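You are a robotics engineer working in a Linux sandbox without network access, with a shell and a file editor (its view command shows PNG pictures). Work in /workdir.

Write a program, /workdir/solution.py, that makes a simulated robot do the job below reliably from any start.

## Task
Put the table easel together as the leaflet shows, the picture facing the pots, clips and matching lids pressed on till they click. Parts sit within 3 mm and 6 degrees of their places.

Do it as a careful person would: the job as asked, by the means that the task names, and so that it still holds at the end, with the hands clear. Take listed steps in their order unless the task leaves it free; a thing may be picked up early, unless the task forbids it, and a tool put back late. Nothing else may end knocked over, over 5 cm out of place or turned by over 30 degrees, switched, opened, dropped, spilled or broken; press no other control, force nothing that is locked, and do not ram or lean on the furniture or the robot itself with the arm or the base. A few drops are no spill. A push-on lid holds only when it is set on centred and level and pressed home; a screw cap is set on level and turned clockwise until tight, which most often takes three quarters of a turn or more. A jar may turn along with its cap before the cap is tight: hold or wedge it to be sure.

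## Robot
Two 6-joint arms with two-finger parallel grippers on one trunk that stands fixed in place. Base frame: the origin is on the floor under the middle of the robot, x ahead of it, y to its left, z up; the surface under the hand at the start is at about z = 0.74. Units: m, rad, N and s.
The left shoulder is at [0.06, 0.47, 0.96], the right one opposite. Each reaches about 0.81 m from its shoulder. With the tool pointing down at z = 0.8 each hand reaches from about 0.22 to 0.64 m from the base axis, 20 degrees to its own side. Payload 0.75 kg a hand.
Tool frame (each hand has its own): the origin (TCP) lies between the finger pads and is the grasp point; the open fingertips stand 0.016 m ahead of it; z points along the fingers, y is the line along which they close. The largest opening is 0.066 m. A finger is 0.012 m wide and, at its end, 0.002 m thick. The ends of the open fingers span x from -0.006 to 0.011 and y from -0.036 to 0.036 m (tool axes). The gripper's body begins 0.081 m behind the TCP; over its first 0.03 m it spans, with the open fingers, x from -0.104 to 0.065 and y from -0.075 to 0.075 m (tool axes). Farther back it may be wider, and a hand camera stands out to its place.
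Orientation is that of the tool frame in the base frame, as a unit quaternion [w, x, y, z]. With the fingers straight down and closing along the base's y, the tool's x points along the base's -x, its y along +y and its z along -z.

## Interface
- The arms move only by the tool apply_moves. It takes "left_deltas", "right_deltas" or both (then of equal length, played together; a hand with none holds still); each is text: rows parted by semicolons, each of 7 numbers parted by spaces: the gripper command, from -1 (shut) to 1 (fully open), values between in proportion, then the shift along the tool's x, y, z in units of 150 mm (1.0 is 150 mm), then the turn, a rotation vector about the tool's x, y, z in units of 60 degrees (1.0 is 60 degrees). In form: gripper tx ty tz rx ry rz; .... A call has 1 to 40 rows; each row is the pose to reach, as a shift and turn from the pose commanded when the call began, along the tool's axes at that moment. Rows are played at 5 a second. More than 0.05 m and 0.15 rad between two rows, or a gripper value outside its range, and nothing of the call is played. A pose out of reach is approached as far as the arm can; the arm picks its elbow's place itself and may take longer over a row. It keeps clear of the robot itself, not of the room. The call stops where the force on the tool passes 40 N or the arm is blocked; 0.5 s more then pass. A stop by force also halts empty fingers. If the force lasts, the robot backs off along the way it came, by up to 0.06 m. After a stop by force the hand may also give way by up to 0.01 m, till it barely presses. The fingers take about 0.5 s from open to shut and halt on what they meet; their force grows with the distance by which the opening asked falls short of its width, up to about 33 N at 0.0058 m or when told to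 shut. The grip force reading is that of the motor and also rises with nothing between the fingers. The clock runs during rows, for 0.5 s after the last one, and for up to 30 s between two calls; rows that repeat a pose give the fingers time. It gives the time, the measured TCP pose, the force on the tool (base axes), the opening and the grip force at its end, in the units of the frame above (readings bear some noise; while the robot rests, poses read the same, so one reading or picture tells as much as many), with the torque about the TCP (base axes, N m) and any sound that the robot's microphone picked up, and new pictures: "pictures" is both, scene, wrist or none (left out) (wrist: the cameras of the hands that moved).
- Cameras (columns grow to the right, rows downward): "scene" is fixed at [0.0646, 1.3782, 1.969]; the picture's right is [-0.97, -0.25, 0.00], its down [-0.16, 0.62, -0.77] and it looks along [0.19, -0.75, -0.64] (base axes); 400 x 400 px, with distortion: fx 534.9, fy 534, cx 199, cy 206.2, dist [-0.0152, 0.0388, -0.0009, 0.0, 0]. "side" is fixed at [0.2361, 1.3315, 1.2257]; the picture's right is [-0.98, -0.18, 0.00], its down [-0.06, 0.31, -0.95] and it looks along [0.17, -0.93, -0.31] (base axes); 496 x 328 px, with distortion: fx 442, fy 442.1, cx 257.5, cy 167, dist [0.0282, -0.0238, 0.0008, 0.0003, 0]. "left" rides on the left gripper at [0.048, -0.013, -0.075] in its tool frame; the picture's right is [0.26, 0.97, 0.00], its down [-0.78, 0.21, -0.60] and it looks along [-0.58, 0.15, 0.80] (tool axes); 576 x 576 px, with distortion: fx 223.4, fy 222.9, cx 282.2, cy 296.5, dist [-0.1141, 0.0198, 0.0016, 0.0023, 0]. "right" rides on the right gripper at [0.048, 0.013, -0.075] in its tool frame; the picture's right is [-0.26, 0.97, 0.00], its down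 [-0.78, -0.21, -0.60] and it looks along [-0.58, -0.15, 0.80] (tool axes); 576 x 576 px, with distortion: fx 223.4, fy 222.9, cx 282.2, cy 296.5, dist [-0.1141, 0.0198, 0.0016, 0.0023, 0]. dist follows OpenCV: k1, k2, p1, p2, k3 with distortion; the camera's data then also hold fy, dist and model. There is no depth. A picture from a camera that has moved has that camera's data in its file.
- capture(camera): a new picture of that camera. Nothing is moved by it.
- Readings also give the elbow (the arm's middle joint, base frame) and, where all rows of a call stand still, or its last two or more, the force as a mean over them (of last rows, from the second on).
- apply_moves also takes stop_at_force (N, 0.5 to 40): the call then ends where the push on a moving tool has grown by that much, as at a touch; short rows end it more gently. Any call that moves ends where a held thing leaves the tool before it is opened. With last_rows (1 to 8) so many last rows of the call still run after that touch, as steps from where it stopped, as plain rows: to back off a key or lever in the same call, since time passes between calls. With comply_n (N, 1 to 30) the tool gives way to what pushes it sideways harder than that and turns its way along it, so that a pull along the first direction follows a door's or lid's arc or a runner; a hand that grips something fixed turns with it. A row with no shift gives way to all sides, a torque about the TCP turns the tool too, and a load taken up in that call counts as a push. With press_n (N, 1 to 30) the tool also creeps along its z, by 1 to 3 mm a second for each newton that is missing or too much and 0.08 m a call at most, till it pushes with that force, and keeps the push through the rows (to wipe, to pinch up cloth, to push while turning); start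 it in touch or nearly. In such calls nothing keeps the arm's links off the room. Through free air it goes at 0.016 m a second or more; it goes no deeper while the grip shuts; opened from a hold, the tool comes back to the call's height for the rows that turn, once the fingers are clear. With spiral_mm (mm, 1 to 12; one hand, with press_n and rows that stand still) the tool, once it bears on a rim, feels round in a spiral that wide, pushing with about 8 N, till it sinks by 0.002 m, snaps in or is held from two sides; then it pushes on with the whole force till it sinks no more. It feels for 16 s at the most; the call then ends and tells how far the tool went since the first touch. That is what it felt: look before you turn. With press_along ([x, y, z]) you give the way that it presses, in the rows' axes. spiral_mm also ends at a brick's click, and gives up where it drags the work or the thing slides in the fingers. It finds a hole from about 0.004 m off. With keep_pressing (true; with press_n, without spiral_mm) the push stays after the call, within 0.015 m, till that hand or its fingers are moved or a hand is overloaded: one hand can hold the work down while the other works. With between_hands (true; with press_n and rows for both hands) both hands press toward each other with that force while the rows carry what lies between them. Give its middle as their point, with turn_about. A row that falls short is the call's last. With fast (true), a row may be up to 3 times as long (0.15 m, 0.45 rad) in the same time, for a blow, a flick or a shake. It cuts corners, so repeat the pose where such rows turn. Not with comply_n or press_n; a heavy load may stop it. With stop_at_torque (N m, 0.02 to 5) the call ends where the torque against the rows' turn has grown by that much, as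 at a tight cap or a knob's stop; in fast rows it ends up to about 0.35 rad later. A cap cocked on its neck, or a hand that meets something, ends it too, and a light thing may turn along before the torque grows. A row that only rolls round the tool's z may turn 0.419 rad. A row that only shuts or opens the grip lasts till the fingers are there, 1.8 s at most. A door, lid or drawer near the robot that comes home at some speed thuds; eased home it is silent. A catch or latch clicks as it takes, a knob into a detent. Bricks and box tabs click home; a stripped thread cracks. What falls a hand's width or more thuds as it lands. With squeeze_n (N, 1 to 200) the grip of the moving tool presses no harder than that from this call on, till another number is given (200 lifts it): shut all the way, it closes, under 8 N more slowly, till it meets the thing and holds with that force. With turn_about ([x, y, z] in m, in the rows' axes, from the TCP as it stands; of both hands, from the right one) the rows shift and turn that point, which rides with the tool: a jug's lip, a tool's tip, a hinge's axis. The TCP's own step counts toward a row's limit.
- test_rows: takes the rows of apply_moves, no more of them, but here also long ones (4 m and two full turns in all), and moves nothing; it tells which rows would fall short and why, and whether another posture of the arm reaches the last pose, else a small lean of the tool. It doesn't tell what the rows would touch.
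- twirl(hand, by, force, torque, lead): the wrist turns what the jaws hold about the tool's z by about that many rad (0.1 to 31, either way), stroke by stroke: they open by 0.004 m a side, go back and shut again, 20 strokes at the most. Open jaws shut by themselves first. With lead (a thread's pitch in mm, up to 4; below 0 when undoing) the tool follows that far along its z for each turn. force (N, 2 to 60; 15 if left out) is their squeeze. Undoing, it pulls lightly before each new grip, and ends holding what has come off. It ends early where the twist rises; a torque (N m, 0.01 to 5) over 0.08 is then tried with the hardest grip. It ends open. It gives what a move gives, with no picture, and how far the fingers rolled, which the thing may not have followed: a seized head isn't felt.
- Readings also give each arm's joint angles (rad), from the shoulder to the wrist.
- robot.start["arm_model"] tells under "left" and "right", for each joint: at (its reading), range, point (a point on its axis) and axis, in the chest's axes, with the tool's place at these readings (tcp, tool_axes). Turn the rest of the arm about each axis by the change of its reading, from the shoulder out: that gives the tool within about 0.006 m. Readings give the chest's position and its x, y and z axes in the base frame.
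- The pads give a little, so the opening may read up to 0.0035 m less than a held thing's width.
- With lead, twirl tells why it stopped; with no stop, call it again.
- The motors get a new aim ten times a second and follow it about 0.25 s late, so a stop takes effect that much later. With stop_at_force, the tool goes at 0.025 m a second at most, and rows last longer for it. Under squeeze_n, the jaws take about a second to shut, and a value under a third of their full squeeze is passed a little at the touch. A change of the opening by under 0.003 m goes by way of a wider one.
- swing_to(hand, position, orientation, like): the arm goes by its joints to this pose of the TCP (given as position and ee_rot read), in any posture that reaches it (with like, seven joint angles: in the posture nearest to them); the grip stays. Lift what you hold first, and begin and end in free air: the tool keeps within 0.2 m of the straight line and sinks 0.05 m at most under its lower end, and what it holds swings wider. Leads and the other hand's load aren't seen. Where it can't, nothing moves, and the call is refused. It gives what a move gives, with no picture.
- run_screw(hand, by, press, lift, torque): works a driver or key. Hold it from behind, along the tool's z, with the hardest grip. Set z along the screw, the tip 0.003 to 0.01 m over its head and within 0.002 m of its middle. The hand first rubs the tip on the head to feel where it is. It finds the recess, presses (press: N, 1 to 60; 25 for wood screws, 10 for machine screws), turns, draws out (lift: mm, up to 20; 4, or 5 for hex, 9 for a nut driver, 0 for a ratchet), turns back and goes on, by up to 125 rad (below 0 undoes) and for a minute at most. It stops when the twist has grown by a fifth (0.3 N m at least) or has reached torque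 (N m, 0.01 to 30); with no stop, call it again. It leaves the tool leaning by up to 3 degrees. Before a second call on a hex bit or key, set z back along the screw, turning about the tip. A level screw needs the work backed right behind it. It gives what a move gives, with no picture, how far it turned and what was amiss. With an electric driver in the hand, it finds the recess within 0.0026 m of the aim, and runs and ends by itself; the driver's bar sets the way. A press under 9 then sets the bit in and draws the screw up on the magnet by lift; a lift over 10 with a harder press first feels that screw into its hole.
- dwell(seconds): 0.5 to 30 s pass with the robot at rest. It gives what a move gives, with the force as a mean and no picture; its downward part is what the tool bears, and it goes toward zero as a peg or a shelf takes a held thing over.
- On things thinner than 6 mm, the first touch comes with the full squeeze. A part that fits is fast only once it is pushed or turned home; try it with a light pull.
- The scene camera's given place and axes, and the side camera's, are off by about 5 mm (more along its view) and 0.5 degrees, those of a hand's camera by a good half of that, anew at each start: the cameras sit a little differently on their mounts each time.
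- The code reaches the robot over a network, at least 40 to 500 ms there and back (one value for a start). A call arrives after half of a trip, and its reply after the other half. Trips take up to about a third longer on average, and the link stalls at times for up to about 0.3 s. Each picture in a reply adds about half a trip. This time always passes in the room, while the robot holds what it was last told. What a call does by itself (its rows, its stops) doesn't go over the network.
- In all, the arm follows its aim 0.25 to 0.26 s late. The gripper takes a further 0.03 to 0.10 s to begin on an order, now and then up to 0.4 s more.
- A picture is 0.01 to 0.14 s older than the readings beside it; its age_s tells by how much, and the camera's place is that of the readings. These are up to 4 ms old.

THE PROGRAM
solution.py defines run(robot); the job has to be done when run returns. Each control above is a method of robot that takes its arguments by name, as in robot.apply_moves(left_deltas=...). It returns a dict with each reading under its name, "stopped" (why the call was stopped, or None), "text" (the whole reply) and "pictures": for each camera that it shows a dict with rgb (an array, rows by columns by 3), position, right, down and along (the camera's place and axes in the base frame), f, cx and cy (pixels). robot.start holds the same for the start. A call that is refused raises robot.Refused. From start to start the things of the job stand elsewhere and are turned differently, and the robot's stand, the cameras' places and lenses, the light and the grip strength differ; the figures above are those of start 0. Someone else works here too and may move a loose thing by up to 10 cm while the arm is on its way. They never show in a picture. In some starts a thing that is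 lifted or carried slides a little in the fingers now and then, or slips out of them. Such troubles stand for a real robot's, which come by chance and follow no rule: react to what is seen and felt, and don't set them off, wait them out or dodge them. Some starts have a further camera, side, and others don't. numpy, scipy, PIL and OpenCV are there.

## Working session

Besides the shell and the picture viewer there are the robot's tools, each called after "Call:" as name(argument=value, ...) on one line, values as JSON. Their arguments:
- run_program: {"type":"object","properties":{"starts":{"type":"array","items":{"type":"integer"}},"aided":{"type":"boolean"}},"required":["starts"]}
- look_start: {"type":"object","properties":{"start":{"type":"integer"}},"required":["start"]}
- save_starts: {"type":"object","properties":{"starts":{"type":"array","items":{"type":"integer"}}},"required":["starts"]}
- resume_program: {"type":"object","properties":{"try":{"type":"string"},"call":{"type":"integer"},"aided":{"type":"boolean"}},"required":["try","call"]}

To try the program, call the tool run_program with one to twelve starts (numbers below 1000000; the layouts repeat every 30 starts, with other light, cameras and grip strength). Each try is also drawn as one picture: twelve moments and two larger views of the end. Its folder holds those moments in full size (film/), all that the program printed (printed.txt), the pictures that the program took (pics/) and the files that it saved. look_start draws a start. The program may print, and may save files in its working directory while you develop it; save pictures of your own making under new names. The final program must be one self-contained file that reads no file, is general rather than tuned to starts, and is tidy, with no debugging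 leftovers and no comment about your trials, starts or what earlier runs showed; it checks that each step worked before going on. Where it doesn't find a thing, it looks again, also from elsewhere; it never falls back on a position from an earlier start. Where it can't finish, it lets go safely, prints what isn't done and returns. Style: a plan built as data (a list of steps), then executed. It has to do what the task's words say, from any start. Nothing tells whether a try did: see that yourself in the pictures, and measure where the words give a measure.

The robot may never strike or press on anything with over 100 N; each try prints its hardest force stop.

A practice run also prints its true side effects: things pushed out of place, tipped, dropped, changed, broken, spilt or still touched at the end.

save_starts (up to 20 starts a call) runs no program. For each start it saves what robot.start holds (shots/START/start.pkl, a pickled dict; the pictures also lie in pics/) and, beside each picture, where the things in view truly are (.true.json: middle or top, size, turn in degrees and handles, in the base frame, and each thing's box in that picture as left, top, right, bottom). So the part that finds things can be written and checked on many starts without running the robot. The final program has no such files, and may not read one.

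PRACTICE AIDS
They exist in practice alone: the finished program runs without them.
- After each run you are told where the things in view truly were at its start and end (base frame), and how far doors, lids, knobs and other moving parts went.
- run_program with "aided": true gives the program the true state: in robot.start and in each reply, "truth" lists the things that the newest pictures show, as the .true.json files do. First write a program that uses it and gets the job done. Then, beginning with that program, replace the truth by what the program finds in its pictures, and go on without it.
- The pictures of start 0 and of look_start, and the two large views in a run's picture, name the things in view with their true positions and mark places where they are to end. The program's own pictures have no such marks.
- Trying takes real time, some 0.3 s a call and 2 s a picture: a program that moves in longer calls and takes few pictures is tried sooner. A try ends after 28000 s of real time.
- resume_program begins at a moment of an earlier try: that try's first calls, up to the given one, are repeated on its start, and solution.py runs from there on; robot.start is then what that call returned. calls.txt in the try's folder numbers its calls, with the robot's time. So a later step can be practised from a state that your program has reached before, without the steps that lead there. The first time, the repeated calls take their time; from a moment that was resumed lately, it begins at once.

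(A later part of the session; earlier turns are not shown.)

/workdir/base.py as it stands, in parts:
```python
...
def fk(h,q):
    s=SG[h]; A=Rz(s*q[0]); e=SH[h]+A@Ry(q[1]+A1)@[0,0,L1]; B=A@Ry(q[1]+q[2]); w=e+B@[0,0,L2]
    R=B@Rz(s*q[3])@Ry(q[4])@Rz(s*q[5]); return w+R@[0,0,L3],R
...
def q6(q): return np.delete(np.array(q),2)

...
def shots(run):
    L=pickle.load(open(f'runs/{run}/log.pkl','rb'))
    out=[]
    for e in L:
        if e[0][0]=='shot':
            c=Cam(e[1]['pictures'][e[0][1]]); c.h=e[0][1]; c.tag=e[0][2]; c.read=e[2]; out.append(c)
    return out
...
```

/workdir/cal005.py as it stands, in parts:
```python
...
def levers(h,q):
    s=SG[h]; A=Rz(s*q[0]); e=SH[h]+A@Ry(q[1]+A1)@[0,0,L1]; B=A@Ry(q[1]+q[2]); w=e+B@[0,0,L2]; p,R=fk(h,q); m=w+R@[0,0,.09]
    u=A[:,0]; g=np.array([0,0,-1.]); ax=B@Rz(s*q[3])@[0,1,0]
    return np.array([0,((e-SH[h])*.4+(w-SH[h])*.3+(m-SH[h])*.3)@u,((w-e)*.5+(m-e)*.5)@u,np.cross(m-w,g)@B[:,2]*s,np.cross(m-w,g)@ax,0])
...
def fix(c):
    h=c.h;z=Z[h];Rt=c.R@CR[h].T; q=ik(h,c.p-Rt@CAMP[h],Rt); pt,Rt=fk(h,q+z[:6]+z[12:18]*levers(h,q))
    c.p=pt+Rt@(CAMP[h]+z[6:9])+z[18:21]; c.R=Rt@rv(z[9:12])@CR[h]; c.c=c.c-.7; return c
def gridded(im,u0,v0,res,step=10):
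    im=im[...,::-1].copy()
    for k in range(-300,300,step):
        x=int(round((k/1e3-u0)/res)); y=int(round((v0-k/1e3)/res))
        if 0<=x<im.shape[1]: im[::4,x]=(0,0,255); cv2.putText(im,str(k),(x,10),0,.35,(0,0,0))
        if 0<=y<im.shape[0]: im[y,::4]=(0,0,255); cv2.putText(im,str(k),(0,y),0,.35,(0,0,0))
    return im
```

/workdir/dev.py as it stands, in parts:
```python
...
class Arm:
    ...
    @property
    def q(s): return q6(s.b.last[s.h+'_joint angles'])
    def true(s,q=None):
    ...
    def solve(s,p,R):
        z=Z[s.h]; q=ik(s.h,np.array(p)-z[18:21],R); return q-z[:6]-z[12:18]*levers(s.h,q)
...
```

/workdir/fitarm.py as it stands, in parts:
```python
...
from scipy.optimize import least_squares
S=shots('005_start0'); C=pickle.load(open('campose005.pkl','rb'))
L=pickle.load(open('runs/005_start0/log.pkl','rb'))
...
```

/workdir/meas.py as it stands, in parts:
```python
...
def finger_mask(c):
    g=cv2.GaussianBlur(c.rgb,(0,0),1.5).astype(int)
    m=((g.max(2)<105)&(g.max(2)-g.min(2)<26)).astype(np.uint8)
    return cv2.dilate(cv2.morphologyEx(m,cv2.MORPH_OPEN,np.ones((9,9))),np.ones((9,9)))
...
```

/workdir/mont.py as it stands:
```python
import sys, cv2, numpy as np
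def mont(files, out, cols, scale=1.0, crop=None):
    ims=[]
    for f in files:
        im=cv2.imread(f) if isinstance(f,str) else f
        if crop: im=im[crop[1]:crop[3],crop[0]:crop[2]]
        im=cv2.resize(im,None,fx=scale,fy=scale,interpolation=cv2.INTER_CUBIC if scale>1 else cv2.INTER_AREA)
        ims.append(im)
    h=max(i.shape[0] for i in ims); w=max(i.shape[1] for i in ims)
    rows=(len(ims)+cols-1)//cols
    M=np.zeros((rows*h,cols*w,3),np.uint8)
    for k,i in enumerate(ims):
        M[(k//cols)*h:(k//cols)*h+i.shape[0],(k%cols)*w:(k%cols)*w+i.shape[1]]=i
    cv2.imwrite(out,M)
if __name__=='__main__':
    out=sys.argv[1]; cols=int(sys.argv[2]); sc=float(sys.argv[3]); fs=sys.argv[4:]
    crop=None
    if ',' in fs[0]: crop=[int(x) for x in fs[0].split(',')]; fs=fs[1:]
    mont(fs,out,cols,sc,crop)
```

View /workdir/v/a.png

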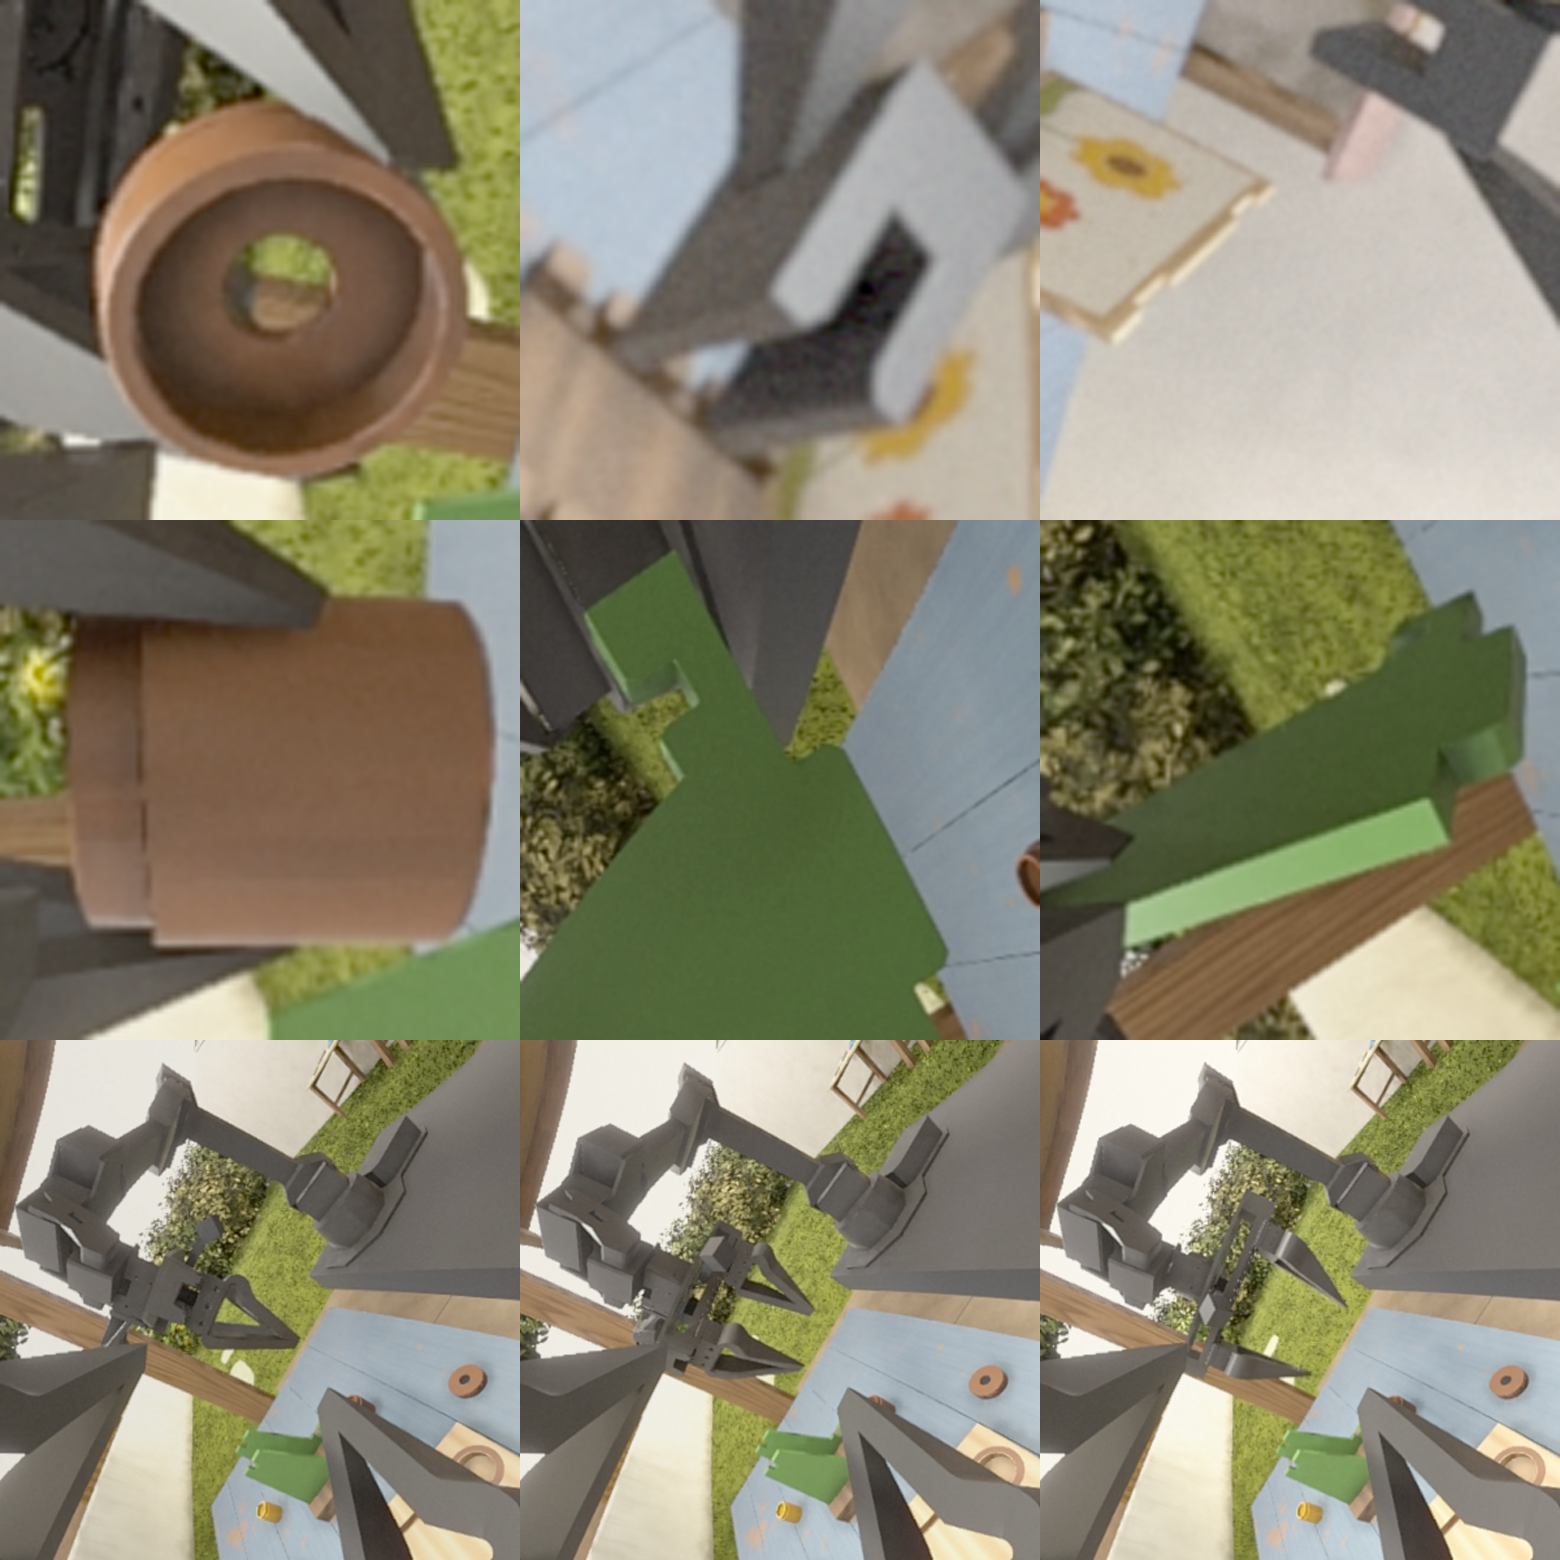

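```bash
mkdir -p /workdir/src && cd /workdir && cat > src/a_pose.py <<'EOF'
"""Puts the table easel together.

The hand cameras find every part by fitting its known shape to colours and edges. The arms are calibrated
against the easel's base, the base is turned to where both arms reach it, and each part is then picked up,
lined up over its place under both hand cameras, pressed home and checked.
"""
import itertools

import cv2
import numpy as np
from scipy.ndimage import gaussian_filter1d
from scipy.optimize import least_squares
from scipy.spatial import cKDTree
from scipy.spatial.transform import Rotation

MM = 1e-3
DEG = np.pi / 180
TABLE = 0.74
X, Y, Z = np.eye(3)
norm = np.linalg.norm
RANDOM = np.random.default_rng(0)


class Trouble(Exception):
    """A step did not go as planned."""


# ---------------------------------------------------------------- poses (4 x 4 matrices, single or stacked)

def pose(place=(0, 0, 0), turn=(0, 0, 0)):
    """The pose with this origin and rotation vector."""
    place, turn = np.broadcast_arrays(np.asarray(place, float), np.asarray(turn, float))
    T = np.zeros(place.shape[:-1] + (4, 4))
    T[..., :3, :3] = Rotation.from_rotvec(turn.reshape(-1, 3).copy()).as_matrix().reshape(place.shape + (3,))
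    T[..., :3, 3] = place
    T[..., 3, 3] = 1
    return T


def spin(axis, angle):
    return pose(turn=np.multiply.outer(angle, axis))


def frame(place, x, y, z):
    T = np.eye(4)
    u, _, v = np.linalg.svd(np.column_stack([x, y, z]))
    T[:3, :3], T[:3, 3] = u @ v, place
    return T


def inv(T):
    return np.linalg.inv(T)


def apply(T, points):
    return points @ np.swapaxes(T[..., :3, :3], -1, -2) + T[..., None, :3, 3]


def nudge(T, twist):
    """T shifted, and turned about its own origin, along the outer axes."""
    out = pose(turn=twist[..., 3:]) @ T
    out[..., :3, 3] = T[..., :3, 3] + twist[..., :3]
    return out


def shifted(T, by):
    return pose(by) @ T


def twist_to(A, B):
    """The twist that nudges A to B."""
    turn = Rotation.from_matrix(B[..., :3, :3] @ np.swapaxes(A[..., :3, :3], -1, -2)).as_rotvec()
    return np.concatenate([B[..., :3, 3] - A[..., :3, 3], turn], -1)


def apart(A, B):
    """Distance and angle between two poses."""
    twist = twist_to(A, B)
    return norm(twist[..., :3], axis=-1), norm(twist[..., 3:], axis=-1)


def yaw_of(T):
    return np.arctan2(T[..., 1, 0], T[..., 0, 0])


def wrap(angle):
    return (angle + np.pi) % (2 * np.pi) - np.pi


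def unit(v):
    return v / (norm(v, axis=-1, keepdims=True) + 1e-12)


def dot(a, b):
    return (a * b).sum(-1)


def spread(shift, turn):
    """Standard deviations of a pose, from mm and degrees (one number or three each)."""
    return np.r_[np.broadcast_to(shift, 3) * MM, np.broadcast_to(turn, 3) * DEG]


EOF
cat > src/c_shape.py <<'EOF'
# ---------------------------------------------------------------- shapes

class Shape:
    """A rigid shape, as points along its edges (to match with pictures) and triangles (to tell what hides what).

    It is drawn in mm and kept in m."""
    SPACING = 2.5

    def __init__(self):
        self.edges, self.facets = [], []

    def edge(self, a, b, normal, other, convex=True):
        count = max(1, int(norm(b - a) / self.SPACING))
        for t in (np.arange(count) + 0.5) / count:
            self.edges.append(np.r_[(a + t * (b - a)) * MM, unit(b - a), normal, other, convex, norm(b - a) / count * MM])

    def face(self, loop, normal, weight=1):
        """A fan of signed triangles, so that concave faces and holes need no cutting up."""
        fan = [(loop[0], b, c) for b, c in zip(loop[1:], loop[2:])]
        areas = np.array([np.cross(b - a, c - a) @ normal for a, b, c in fan])
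        for (a, b, c), area in zip(fan, areas):
            if abs(area) > 1e-9:
                self.facets.append(np.r_[a * MM, b * MM, c * MM, normal, weight * np.sign(area * areas.sum())])

    def prism(self, outline, axis, low, high, pocket=False):
        """An outline drawn out along an axis; a pocket is cut into the face that lies at `high`."""
        up = np.eye(3)[axis]
        lower = np.insert(np.array(outline, float), axis, low, axis=1)
        upper = lower + up * (high - low)
        after = np.roll(lower, -1, 0)
        walls = unit(np.cross(after - lower, up)) * np.sign(np.cross(lower, after).sum(0) @ up) * (-1 if pocket else 1)
        self.face(upper, up, -1 if pocket else 1)
        self.face(lower, up if pocket else -up)
        for i in range(len(lower)):
            self.face(np.array([lower[i - 1], lower[i], upper[i], upper[i - 1]]), walls[i - 1])
            self.edge(upper[i - 1], upper[i], up, walls[i - 1])
            if not pocket:
                self.edge(lower[i - 1], lower[i], -up, walls[i - 1])
                self.edge(lower[i], upper[i], walls[i - 1], walls[i], (after[i] - lower[i]) @ walls[i - 1] < 0)
        return self

    def lathe(self, profile, count=32):
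        """A closed profile of (radius, height), going up on the outside, turned about z."""
        profile = np.array(profile, float)
        ring = lambda r, z, shift=0: np.insert(circle(0, 0, r, count, shift), 2, z, axis=1)
        steps = unit(np.roll(profile, -1, 0) - profile)
        normals = [ring(dz, -dr, 0.5) for dr, dz in steps]
        for k, (radius, height) in enumerate(profile):
            here, there = ring(radius, height), ring(*profile[(k + 1) % len(profile)])
            convex = steps[k - 1, 0] * steps[k, 1] > steps[k - 1, 1] * steps[k, 0]
            for i in range(count):
                if radius > 0 or norm(there[i, :2]) > 0:
                    self.face(np.array([here[i - 1], here[i], there[i], there[i - 1]]), normals[k][i - 1])
                if radius > 0:
                    self.edge(here[i - 1], here[i], normals[k - 1][i - 1], normals[k][i - 1], convex)
                if steps[k, 1] > 0.9 and radius > 0:
                    self.edge(here[i], there[i], normals[k][i - 1], normals[k][i])
        return self

    def paint(self, outline, axis, level, facing):
        """A border between two colours on a face."""
        loop = np.insert(np.array(outline, float), axis, level, axis=1)
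        for i in range(len(loop)):
            self.edge(loop[i - 1], loop[i], facing * np.eye(3)[axis], facing * np.eye(3)[axis], False)
        return self

    def done(self):
        edges, facets = np.array(self.edges), np.array(self.facets)
        self.points, self.tangents, self.normals, self.others = np.split(edges[:, :12], 4, 1)
        self.convex, self.lengths = edges[:, 12] > 0, edges[:, 13]
        bend = dot(self.normals, self.others)
        self.sharp = (bend < 0.6) | (bend > 0.99999)
        self.ranks = np.arange(len(edges)) * 0.618034 % 1
        self.corners, self.facing, self.weights = facets[:, :9].reshape(-1, 3, 3), facets[:, 9:12], facets[:, 12]
        self.low, self.high = self.corners.min((0, 1)), self.corners.max((0, 1))
        self.middle, self.radius = (self.low + self.high) / 2, norm(self.high - self.low) / 2
        return self

    def hides(self, eye, points):
        """Which points the shape hides from the eye (all in its own frame)."""
        rays = points - eye
        hidden = np.zeros(len(points), bool)
        near = norm(np.cross(unit(rays), self.middle - eye), axis=1) < self.radius
        if near.any():
            depth = dot(self.corners[:, 0] - eye, self.facing)
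            front = depth < 0
            a, b, c = np.moveaxis(self.corners[front] - eye, 1, 0)
            rays = rays[near]
            sides = [rays @ np.cross(u, v).T > 0 for u, v in ((a, b), (b, c), (c, a))]
            before = (rays - unit(rays) * 0.7 * MM) @ self.facing[front].T < depth[front]
            hidden[near] = ((sides[0] == sides[1]) & (sides[1] == sides[2]) & before) @ self.weights[front] > 0.5
        return hidden


def circle(x, y, radius, count=24, shift=0):
    angles = (np.arange(count) + shift) * 2 * np.pi / count
    return np.c_[x + radius * np.cos(angles), y + radius * np.sin(angles)]


def rectangle(x0, x1, y0, y1):
    return [(x0, y0), (x1, y0), (x1, y1), (x0, y1)]


def notch(start, end, rim, floor, chamfer):
    """The corners of a notch whose mouth is chamfered, in the order from start to end."""
    wide, deep = chamfer * np.sign(end - start), rim + chamfer * np.sign(floor - rim)
    return [(start - wide, rim), (start, deep), (start, floor), (end, floor), (end, deep), (end + wide, rim)]


EOF
cat > src/e_view.py <<'EOF'
# ---------------------------------------------------------------- pictures

class View:
    """A picture with its camera's lens and pose."""

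    def __init__(self, picture, T):
        self.rgb, self.T = picture['rgb'], T
        self.focal = np.array([picture['f'], picture.get('fy', picture['f'])])
        self.centre = np.array([picture['cx'], picture['cy']]) - 0.7
        self.lens = np.array(picture['dist'], float)
        self.size = np.array(self.rgb.shape[1::-1])
        self.free = np.ones(self.rgb.shape[:2], bool)

    def project(self, points, T=None):
        """Pixels of points; those behind the camera or far to its side land outside the picture."""
        T = self.T if T is None else T
        local = (points - T[:3, 3]) @ T[:3, :3]
        depth = np.maximum(local[..., 2], np.hypot(local[..., 0], local[..., 1]) / 2.5 + 1e-9)
        x, y = local[..., 0] / depth, local[..., 1] / depth
        k1, k2, p1, p2, k3 = self.lens
        r = x * x + y * y
        gain = 1 + r * (k1 + r * (k2 + r * k3))
        bent = [x * gain + 2 * p1 * x * y + p2 * (r + 2 * x * x), y * gain + p1 * (r + 2 * y * y) + 2 * p2 * x * y]
        return np.stack(bent, -1) * self.focal + self.centre

    def shows(self, pixels, border=4):
        inside = ((pixels > border) & (pixels < self.size - 1 - border)).all(-1)
        column, row = np.moveaxis(np.where(inside[..., None], pixels + 0.5, 0).astype(int), -1, 0)
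        return inside & self.free[row, column]

    def outline(self, shape, T, blockers=(), spacing=4):
        """The visible edge points of a shape: their numbers, pixels, normals in the picture, and which lie on its rim."""
        eye = apply(inv(T), self.T[:3, 3])[0]
        sight = eye - shape.points
        front, other = dot(shape.normals, sight) > 0, dot(shape.others, sight) > 0
        rim = (front != other) & shape.convex
        length = shape.lengths * norm(np.cross(shape.tangents, sight), axis=1) / dot(sight, sight) * self.focal[0]
        chosen = np.flatnonzero((rim | front & other & shape.sharp) & (shape.ranks < length / spacing))
        chosen = chosen[self.shows(self.project(apply(T, shape.points[chosen])))]
        for body, place in [(shape, T), *blockers]:
            local = apply(inv(place), np.vstack([self.T[:3, 3], apply(T, shape.points[chosen])]))
            chosen = chosen[~body.hides(local[0], local[1:])]
        points = shape.points[chosen]
        pixels = self.project(apply(T, points))
        along = unit(self.project(apply(T, points + shape.tangents[chosen] * 1e-5)) - pixels)
        normals = along[:, ::-1] * [1, -1]
        outward = np.cross(shape.tangents[chosen], sight[chosen])
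        outward *= np.sign(dot(outward, shape.normals[chosen] + shape.others[chosen]))[:, None]
        normals[dot(normals, self.project(apply(T, points + outward * 1e-4)) - pixels) < 0] *= -1
        return chosen, pixels, normals, rim[chosen]

    def edges(self, pixels, normals, reach):
        """How far along each normal the picture has an edge, and whether it has one."""
        steps = np.arange(-np.ceil(reach) - 2, np.ceil(reach) + 2.1, 0.5)
        lines = pixels[:, None] + normals[:, None] * steps[:, None]
        across = normals[:, None, ::-1] * [1, -1]
        image = self.rgb.astype(np.float32)
        profile = sum(cv2.remap(image, (lines + k * across).astype(np.float32), None, cv2.INTER_CUBIC) for k in (-1, 0, 1)) / 3
        slope = norm(gaussian_filter1d(profile, 1.2, axis=1, order=1), axis=2)[:, 3:-3] * 2
        before, here, after, steps = slope[:, :-2], slope[:, 1:-1], slope[:, 2:], steps[4:-4]
        merit = np.sqrt(here) * ((here >= before) & (here > after) & (here > 3.5)) * np.exp(-(steps / reach) ** 2)
        best = np.arange(len(pixels)), merit.argmax(1)
        peak = 0.25 * (before - after)[best] / np.minimum((before - 2 * here + after)[best], -1e-6)
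        return steps[best[1]] + np.clip(peak, -0.3, 0.3), merit[best] > 0


def lonely(pixels, normals, rim):
    """Which edge points have no parallel edge so close by that the two could be mixed up."""
    i, j = cKDTree(pixels).query_pairs(4.5, output_type='ndarray').T
    gap = abs(dot(pixels[i] - pixels[j], normals[i]))
    close = (gap > 0.5) & (gap < 2.8) & (abs(dot(normals[i], normals[j])) > 0.95)
    keep = np.ones(len(pixels), bool)
    keep[i[close]] = keep[j[close]] = False
    return keep | rim


def sensitivity(view, points, normals, origin):
    """How far edge points move along their normals in the picture, per twist about an origin."""
    pixels = view.project(points)
    slope = np.stack([dot(view.project(points + axis * 1e-6) - pixels, normals) * 1e6 for axis in np.eye(3)], 1)
    return np.hstack([slope, np.cross(points - origin, slope)])


EOF
cat > build.py <<'EOF'
import glob,sys
def source(skip=()): return ''.join(open(f).read() for f in sorted(glob.glob('/workdir/src/*.py')) if not any(s in f for s in skip))
if __name__=='__main__':
    open('/workdir/core.py','w').write(source())
    if len(sys.argv)>1: open('/workdir/solution.py','w').write(source().rstrip()+'\n')
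EOF
python3 build.py && cat > fitdim.py <<'EOF'
from core import *
import cal005, base
from mont import mont
from meas import finger_mask
def views(run):
    out=[]
    for c in base.shots(run):
        if c.h not in('left','right'): out.append(None); continue
        cal005.fix(c); v=View(dict(rgb=c.rgb,f=c.f[0],fy=c.f[1],cx=c.c[0]+.7,cy=c.c[1]+.7,dist=c.d),frame(c.p,*c.R.T)); v.h=c.h; v.read=c.read; v.tag=c.tag
        v.fm=finger_mask(c)==0; v.fm[:200]=True; v.free=v.fm; out.append(v)
    return out
def tool(v,h):
    q=base.q6(v.read[h+'_joint angles']); z=cal005.Z[h]; p,R=base.fk(h,q+z[:6]+z[12:18]*cal005.levers(h,q)); return frame(p+z[18:21],*R.T)
def fit1(v,sh,T,reaches=(10,7,5,3,2,2),sd=spread(8,4),bl=()):
    T0=T
    for r in reaches:
        i,px,n,rim=v.outline(sh,T,bl); k=lonely(px,n,rim)
        if r>5: k&=rim
        i,px,n=i[k],px[k],n[k]
        if len(i)<5: return T,0
        d,ok=v.edges(px,n,r); J=sensitivity(v,apply(T,sh.points[i]),n,T[:3,3]); x=np.zeros(6)
        for it in range(6):
            e=d-J@x; w=ok/(1+(e/(r/4))**2)/(r/2)**2
            x=np.linalg.solve(J.T@(J*w[:,None])+np.diag(sd**-2),J.T@(w*d)+twist_to(T,T0)*sd**-2)
        T=nudge(T,x)
    return T,np.mean(ok&(abs(e)<.7))
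def draw(v,items,w=420,g=.7,pad=12):
    P=np.vstack([v.outline(sh,T,(),1)[1] for sh,T in items]); lo=np.maximum(P.min(0)-pad,0).astype(int); s=int((P.max(0)+pad-lo).max())
    im=(255*(v.rgb[lo[1]:lo[1]+s,lo[0]:lo[0]+s,::-1]/255.)**g).astype(np.uint8); k=w/s; im=cv2.resize(im,None,fx=k,fy=k,interpolation=cv2.INTER_CUBIC)
    for u in P: cv2.circle(im,tuple(np.round(((u-lo+.5)*k-.5)*4).astype(int)),3,(255,0,255),-1,cv2.LINE_AA,2)
    return im
def bundle(make,g,obs,names=None,prior=1.5,rounds=(4,3,2,2)):
    """obs: list of [view,T]; fits g (mm) with free poses"""
    g=np.array(g,float); g0=g.copy()
    for r in rounds:
        Shape.SPACING=2.5; sh=make(g); dP=[]
        for k in range(len(g)):
            gg=g.copy(); gg[k]+=1e-5; s2=make(gg)
            if len(s2.points)!=len(sh.points): gg[k]-=2e-5; s2=make(gg); dP.append((s2.points-sh.points)/-1e-5) if len(s2.points)==len(sh.points) else dP.append(0*sh.points)
            else: dP.append((s2.points-sh.points)/1e-5)
        rows=[];ds=[];oks=[];N=len(g)+6*len(obs)
        for m,(v,T) in enumerate(obs):
            i,px,n,rim=v.outline(sh,T,(),1); k=lonely(px,n,rim); i,px,n=i[k],px[k],n[k]
            d,ok=v.edges(px,n,r); J=sensitivity(v,apply(T,sh.points[i]),n,T[:3,3]); A=np.zeros((len(i),N)); A[:,len(g)+6*m:][:,:6]=J
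            for k in range(len(g)): A[:,k]=dot(J[:,:3],dP[k][i]@T[:3,:3].T)
            rows.append(A); ds.append(d); oks.append(ok)
        A=np.vstack(rows); d=np.concatenate(ds); ok=np.concatenate(oks); x=np.zeros(N)
        pr=np.r_[np.broadcast_to(prior,len(g)),np.tile(spread(3,2),len(obs))]**-2.
        for it in range(10):
            e=d-A@x; w=ok/(1+(e/(r/5))**2)/.5**2; H=A.T@(A*w[:,None])+np.diag(pr); x=np.linalg.solve(H,A.T@(w*d)+pr*np.r_[g0-g,np.zeros(N-len(g))])
        g+=x[:len(g)]
        for m,o in enumerate(obs): o[1]=nudge(o[1],x[len(g)+6*m:][:6])
    sd=np.sqrt(np.diag(np.linalg.inv(H)))
    print(' '.join(f'{n}={a:.2f}({s:.2f})' for n,a,s in zip(names.split(),g,sd)),'med',np.median(abs(e[ok])).round(2))
    return g
S=views('005_start0'); A=views('009_start0'); B=views('010_start0'); H=views('007_start0')
def at(c,yaw): return pose(c,Z*yaw*DEG)
def held(V,ig,i,T): return tool(V[i],V[ig].h)@inv(tool(V[ig],V[ig].h))@T
EOF
cat > t1.py <<'EOF'
from fitdim import *
def side(g):
    t0,t1,tc,zb,zf,n0,n1,nz,c,s0,s1,r1,m0,m1,mz,c2,th=g
    o=[(t0,zb),(t0,tc),(t0+tc,0),(t1-tc,0),(t1,tc),(t1,zb),(63.5,zb),(r1,153)]+notch(m1,m0,153,mz,c2)+[(s1,153),(s0,zf)]+notch(n1,n0,zf,nz,c)+[(-63.5,zf),(-63.5,zb)]
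    return Shape().prism(o,0,-th/2,th/2).done()
g=[-17,43,2,14,37,-47,-37,25,2,-26,4.5,50,25,35,141,2,9]
sh=side(g); obs=[]
T1=at([.505,-.204,.757],-89);T2=at([.507,-.274,.757],-89)
for v,T in [(S[i],T) for i in range(5) for T in (T1,T2)]+[(B[i],held(B,1,i,T2)) for i in(3,4,5,6,7)]:
    T,q=fit1(v,sh,T); print(round(q,2),end=' ')
    if q>.45: obs.append([v,T])
print()
g=bundle(side,g,obs,'t0 t1 tc zb zf n0 n1 nz c s0 s1 r1 m0 m1 mz c2 th')
mont([draw(v,[(side(g),T)]) for v,T in obs],'v/a.png',4)
EOF
python3 t1.py
```

```text
0.54 0.79 0.61 0.61 0.67 0.84 0.62 0.85 0.89 0.9 0.66 0.77 0.73 0.47 0.53 
t0=-16.52(0.10) t1=43.34(0.12) tc=2.93(0.23) zb=12.93(0.06) zf=36.76(0.08) n0=-47.70(0.06) n1=-37.51(0.06) nz=24.44(0.09) c=2.05(0.12) s0=-26.46(0.05) s1=4.38(0.16) r1=50.29(0.20) m0=25.54(0.20) m1=35.62(0.18) mz=140.72(0.06) c2=1.77(0.14) th=8.76(0.04) med 0.18
```

View /workdir/v/a.png

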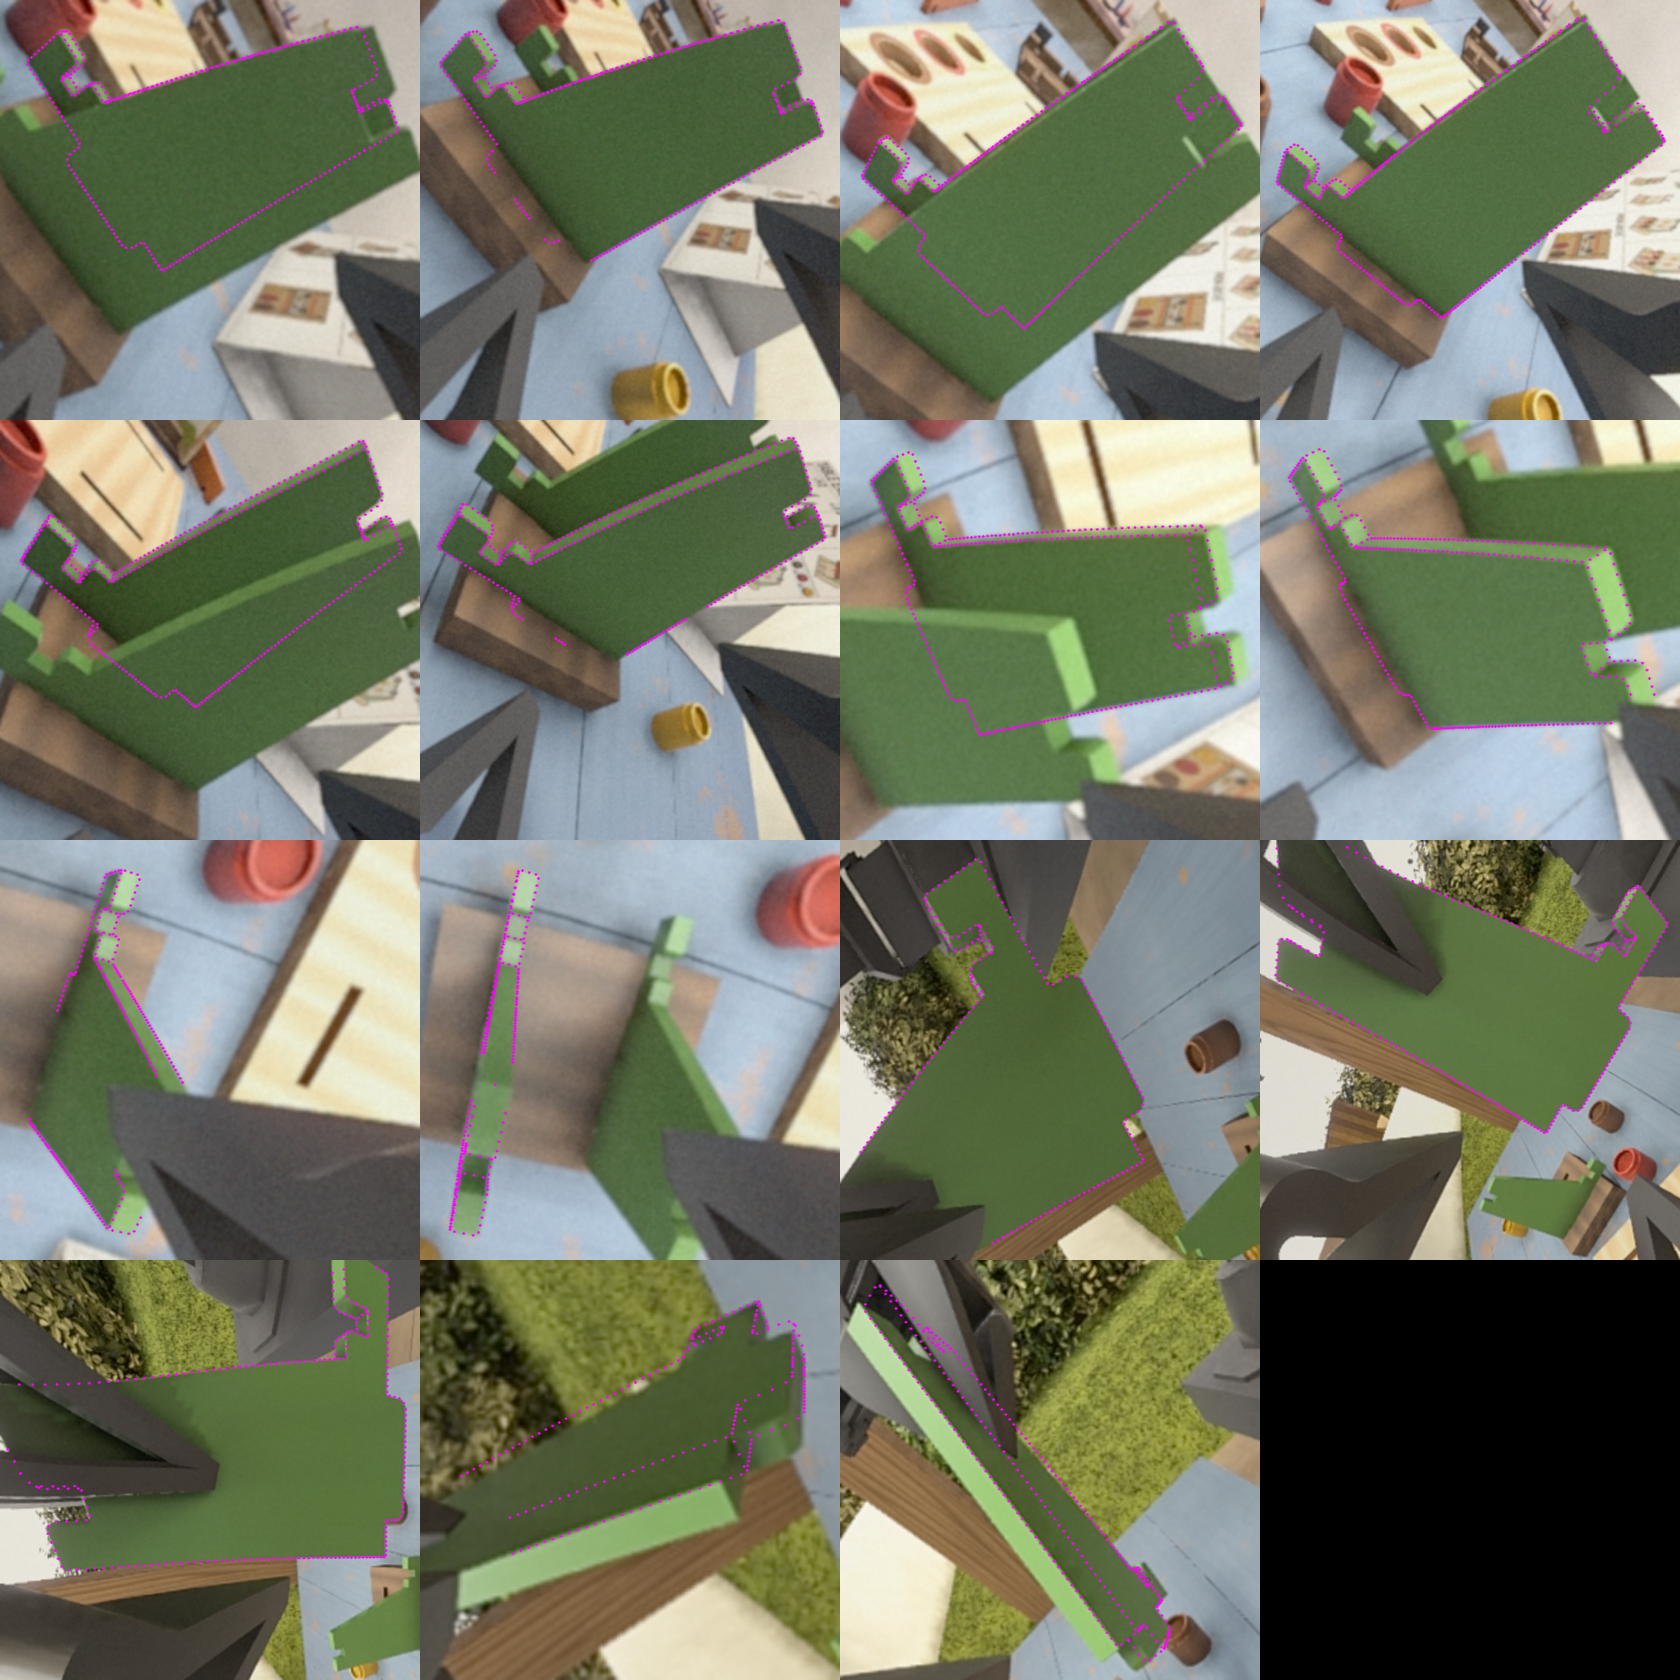

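```bash
cd /workdir && cat > t1.py <<'EOF'
from fitdim import *
ims=[]
def go(make,g,cands,names,thr=.45,show=(0,1,2),prior=1.5,reaches=(10,7,5,3,2,2),sd=spread(6,2)):
    sh=make(np.array(g,float)); obs=[]
    for v,T in cands:
        T,q=fit1(v,sh,T,reaches,sd); print(round(q,2),end=' ')
        if q>thr: obs.append([v,T])
    print()
    g=bundle(make,g,obs,names,prior)
    ims.extend(draw(obs[k][0],[(make(g),obs[k][1])],330) for k in show if k<len(obs)); return g,obs
def side(g):
    t0,t1,tc,zb,zf,n0,n1,nz,c,s0,s1,r1,m0,m1,mz,c2,th=g
    o=[(t0,zb),(t0,tc),(t0+tc,0),(t1-tc,0),(t1,tc),(t1,zb),(63.5,zb),(r1,153)]+notch(m1,m0,153,mz,c2)+[(s1,153),(s0,zf)]+notch(n1,n0,zf,nz,c)+[(-63.5,zf),(-63.5,zb)]
    return Shape().prism(o,0,-th/2,th/2).done()
T1=at([.505,-.204,.757],-89);T2=at([.507,-.274,.757],-89)
go(side,[-16.5,43.3,3,13,37,-47.6,-37.5,24.5,2,-26.5,4.5,50.3,25.5,35.5,140.7,2,9],[(S[i],T2) for i in range(5)]+[(B[i],held(B,1,i,T2)) for i in(3,4,5)],'t0 t1 tc zb zf n0 n1 nz c s0 s1 r1 m0 m1 mz c2 th',show=())
def rail(g):
    a,b,d,c,h,t=g
    return Shape().prism([(-110,0)]+notch(-b,-a,0,d,c)+notch(a,b,0,d,c)+[(110,0),(110,h),(-110,h)],1,-t/2,t/2).done()
T1=at([.29,.259,.74],-85)
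go(rail,[85,95,12,2,34,9],[(S[i],T1) for i in range(34,39)]+[(A[14],held(A,12,14,T1))],'a b d c h t',show=(0,1,2,3,4,5))
def pic(g):
    a,b,d,f,f2,t=g
    return Shape().prism([(-105,0),(105,0),(105,148)]+notch(b,a,148,148-d,.01)+notch(-a,-b,148,148-d,.01)+[(-105,148)],1,-t/2,t/2).paint(rectangle(f-105,105-f,f,148-f2),1,-t/2,-1).done()
T1=at([.511,.344,.754],-73)
go(pic,[44,76,6,6,12,6],[(S[i],T1) for i in range(26,34)]+[(B[i],held(B,16,i,T1)) for i in (18,19)],'a b d f f2 t',show=(0,1,2,3,4,5,6,7,8,9),prior=3)
mont(ims,'v/a.png',5)
EOF
python3 t1.py
```

```text
0.83 0.66 0.91 0.9 0.93 0.88 0.85 0.76 
t0=-16.51(0.11) t1=43.33(0.12) tc=2.85(0.24) zb=12.94(0.07) zf=36.74(0.09) n0=-47.66(0.06) n1=-37.59(0.08) nz=24.51(0.10) c=2.03(0.14) s0=-26.63(0.06) s1=4.33(0.18) r1=50.30(0.22) m0=25.41(0.22) m1=35.59(0.20) mz=140.71(0.07) c2=1.70(0.15) th=8.82(0.06) med 0.18
0.97 0.97 0.96 1.0 0.99 0.85 
a=85.09(0.11) b=95.31(0.14) d=9.97(0.15) c=2.01(0.21) h=33.71(0.10) t=8.98(0.04) med 0.05
0.41 0.37 0.42 0.57 0.37 0.82 0.5 0.72 0.46 0.46 
a=42.08(0.14) b=75.18(0.11) d=5.22(0.04) f=7.51(0.05) f2=10.23(0.04) t=6.18(0.04) med 0.16
```

View /workdir/v/a.png

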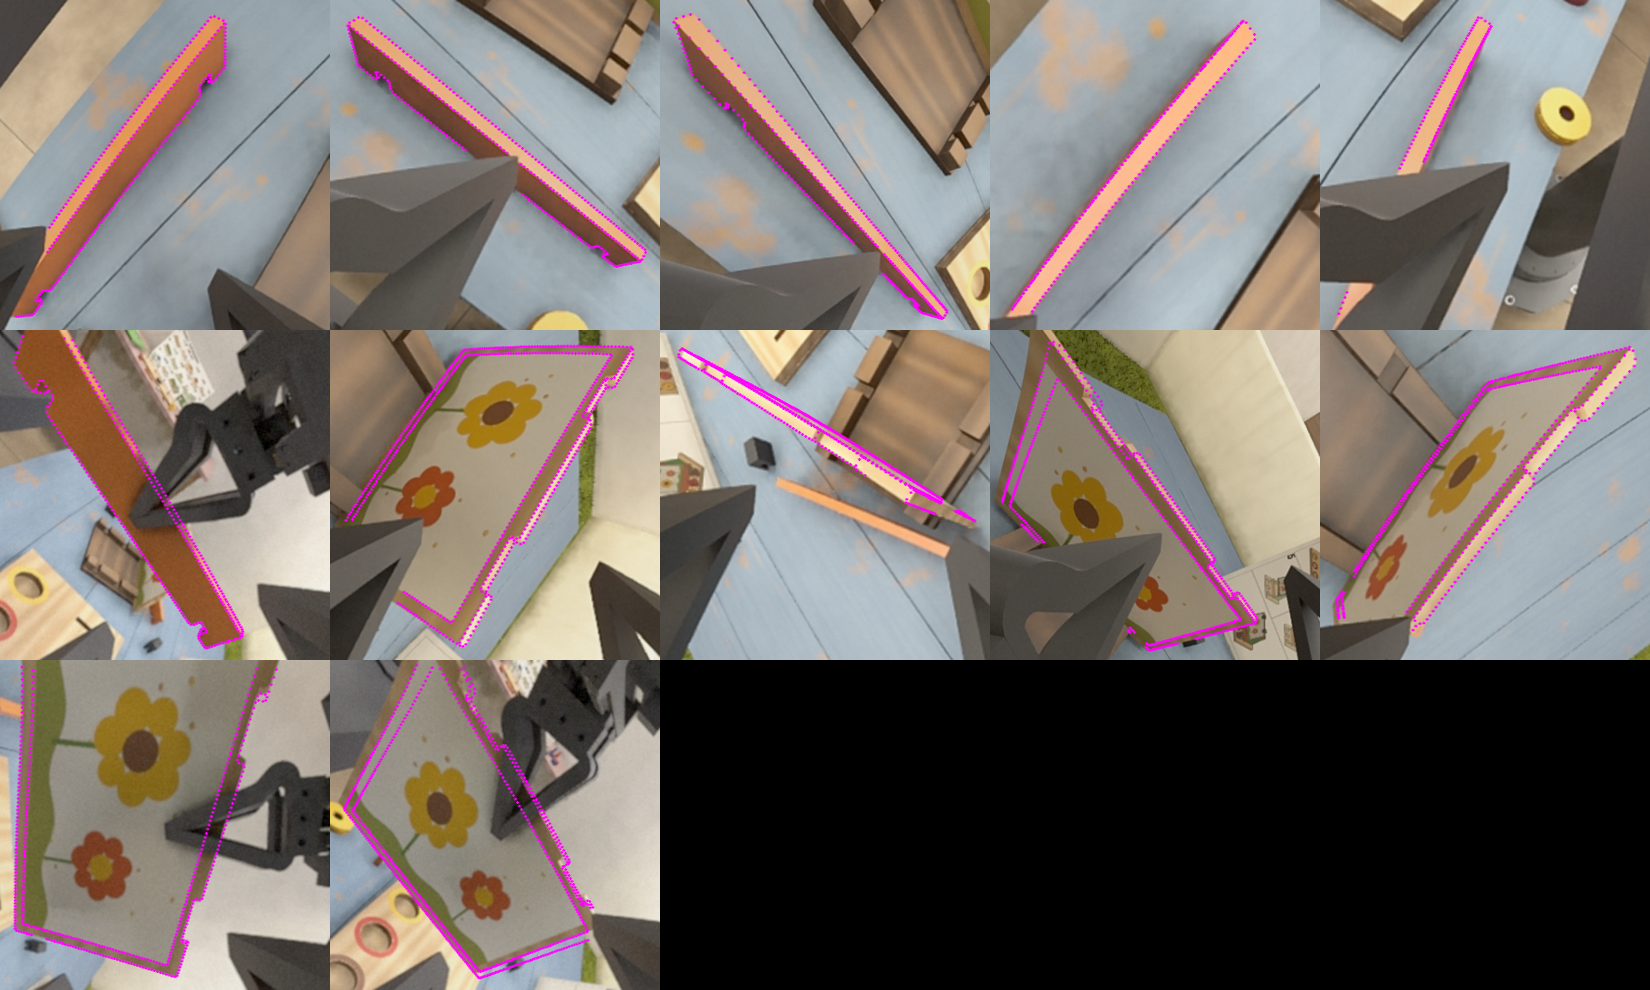

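```bash
cd /workdir && cat >> fitdim.py <<'EOF'
def rect(v,T,axes,level,u0,u1,v0,v1,res,step=10,g=.7):
    U,V=np.meshgrid(np.arange(u0,u1,res),np.arange(v1,v0,-res)); P=np.full(U.shape+(3,),float(level)); P[...,axes[0]]=U; P[...,axes[1]]=V
    im=cv2.remap(v.rgb,v.project(apply(T,P.reshape(-1,3)*MM)).reshape(U.shape+(2,)).astype(np.float32),None,cv2.INTER_CUBIC)
    return cal005.gridded((255*(im/255.)**g).astype(np.uint8),u0*MM,v1*MM,res*MM,step)
def pnp(v,T,P,px):
    r=least_squares(lambda x:np.r_[(v.project(apply(nudge(T,x),np.array(P)*MM))-px).ravel(),x/spread(30,20)],np.zeros(6)); return nudge(T,r.x)
EOF
cat > t1.py <<'EOF'
from fitdim import *
T1=at([.511,.344,.754],-73)
ims=[cv2.resize((255*(v.rgb[:330,:,::-1]/255.)**.7).astype(np.uint8),None,fx=1.4,fy=1.4,interpolation=cv2.INTER_CUBIC) for v in (S[26],S[27],S[28],S[30],S[32],S[33])]
mont(ims,'v/a.png',2)
EOF
python3 t1.py
```

```text
(no output)
```

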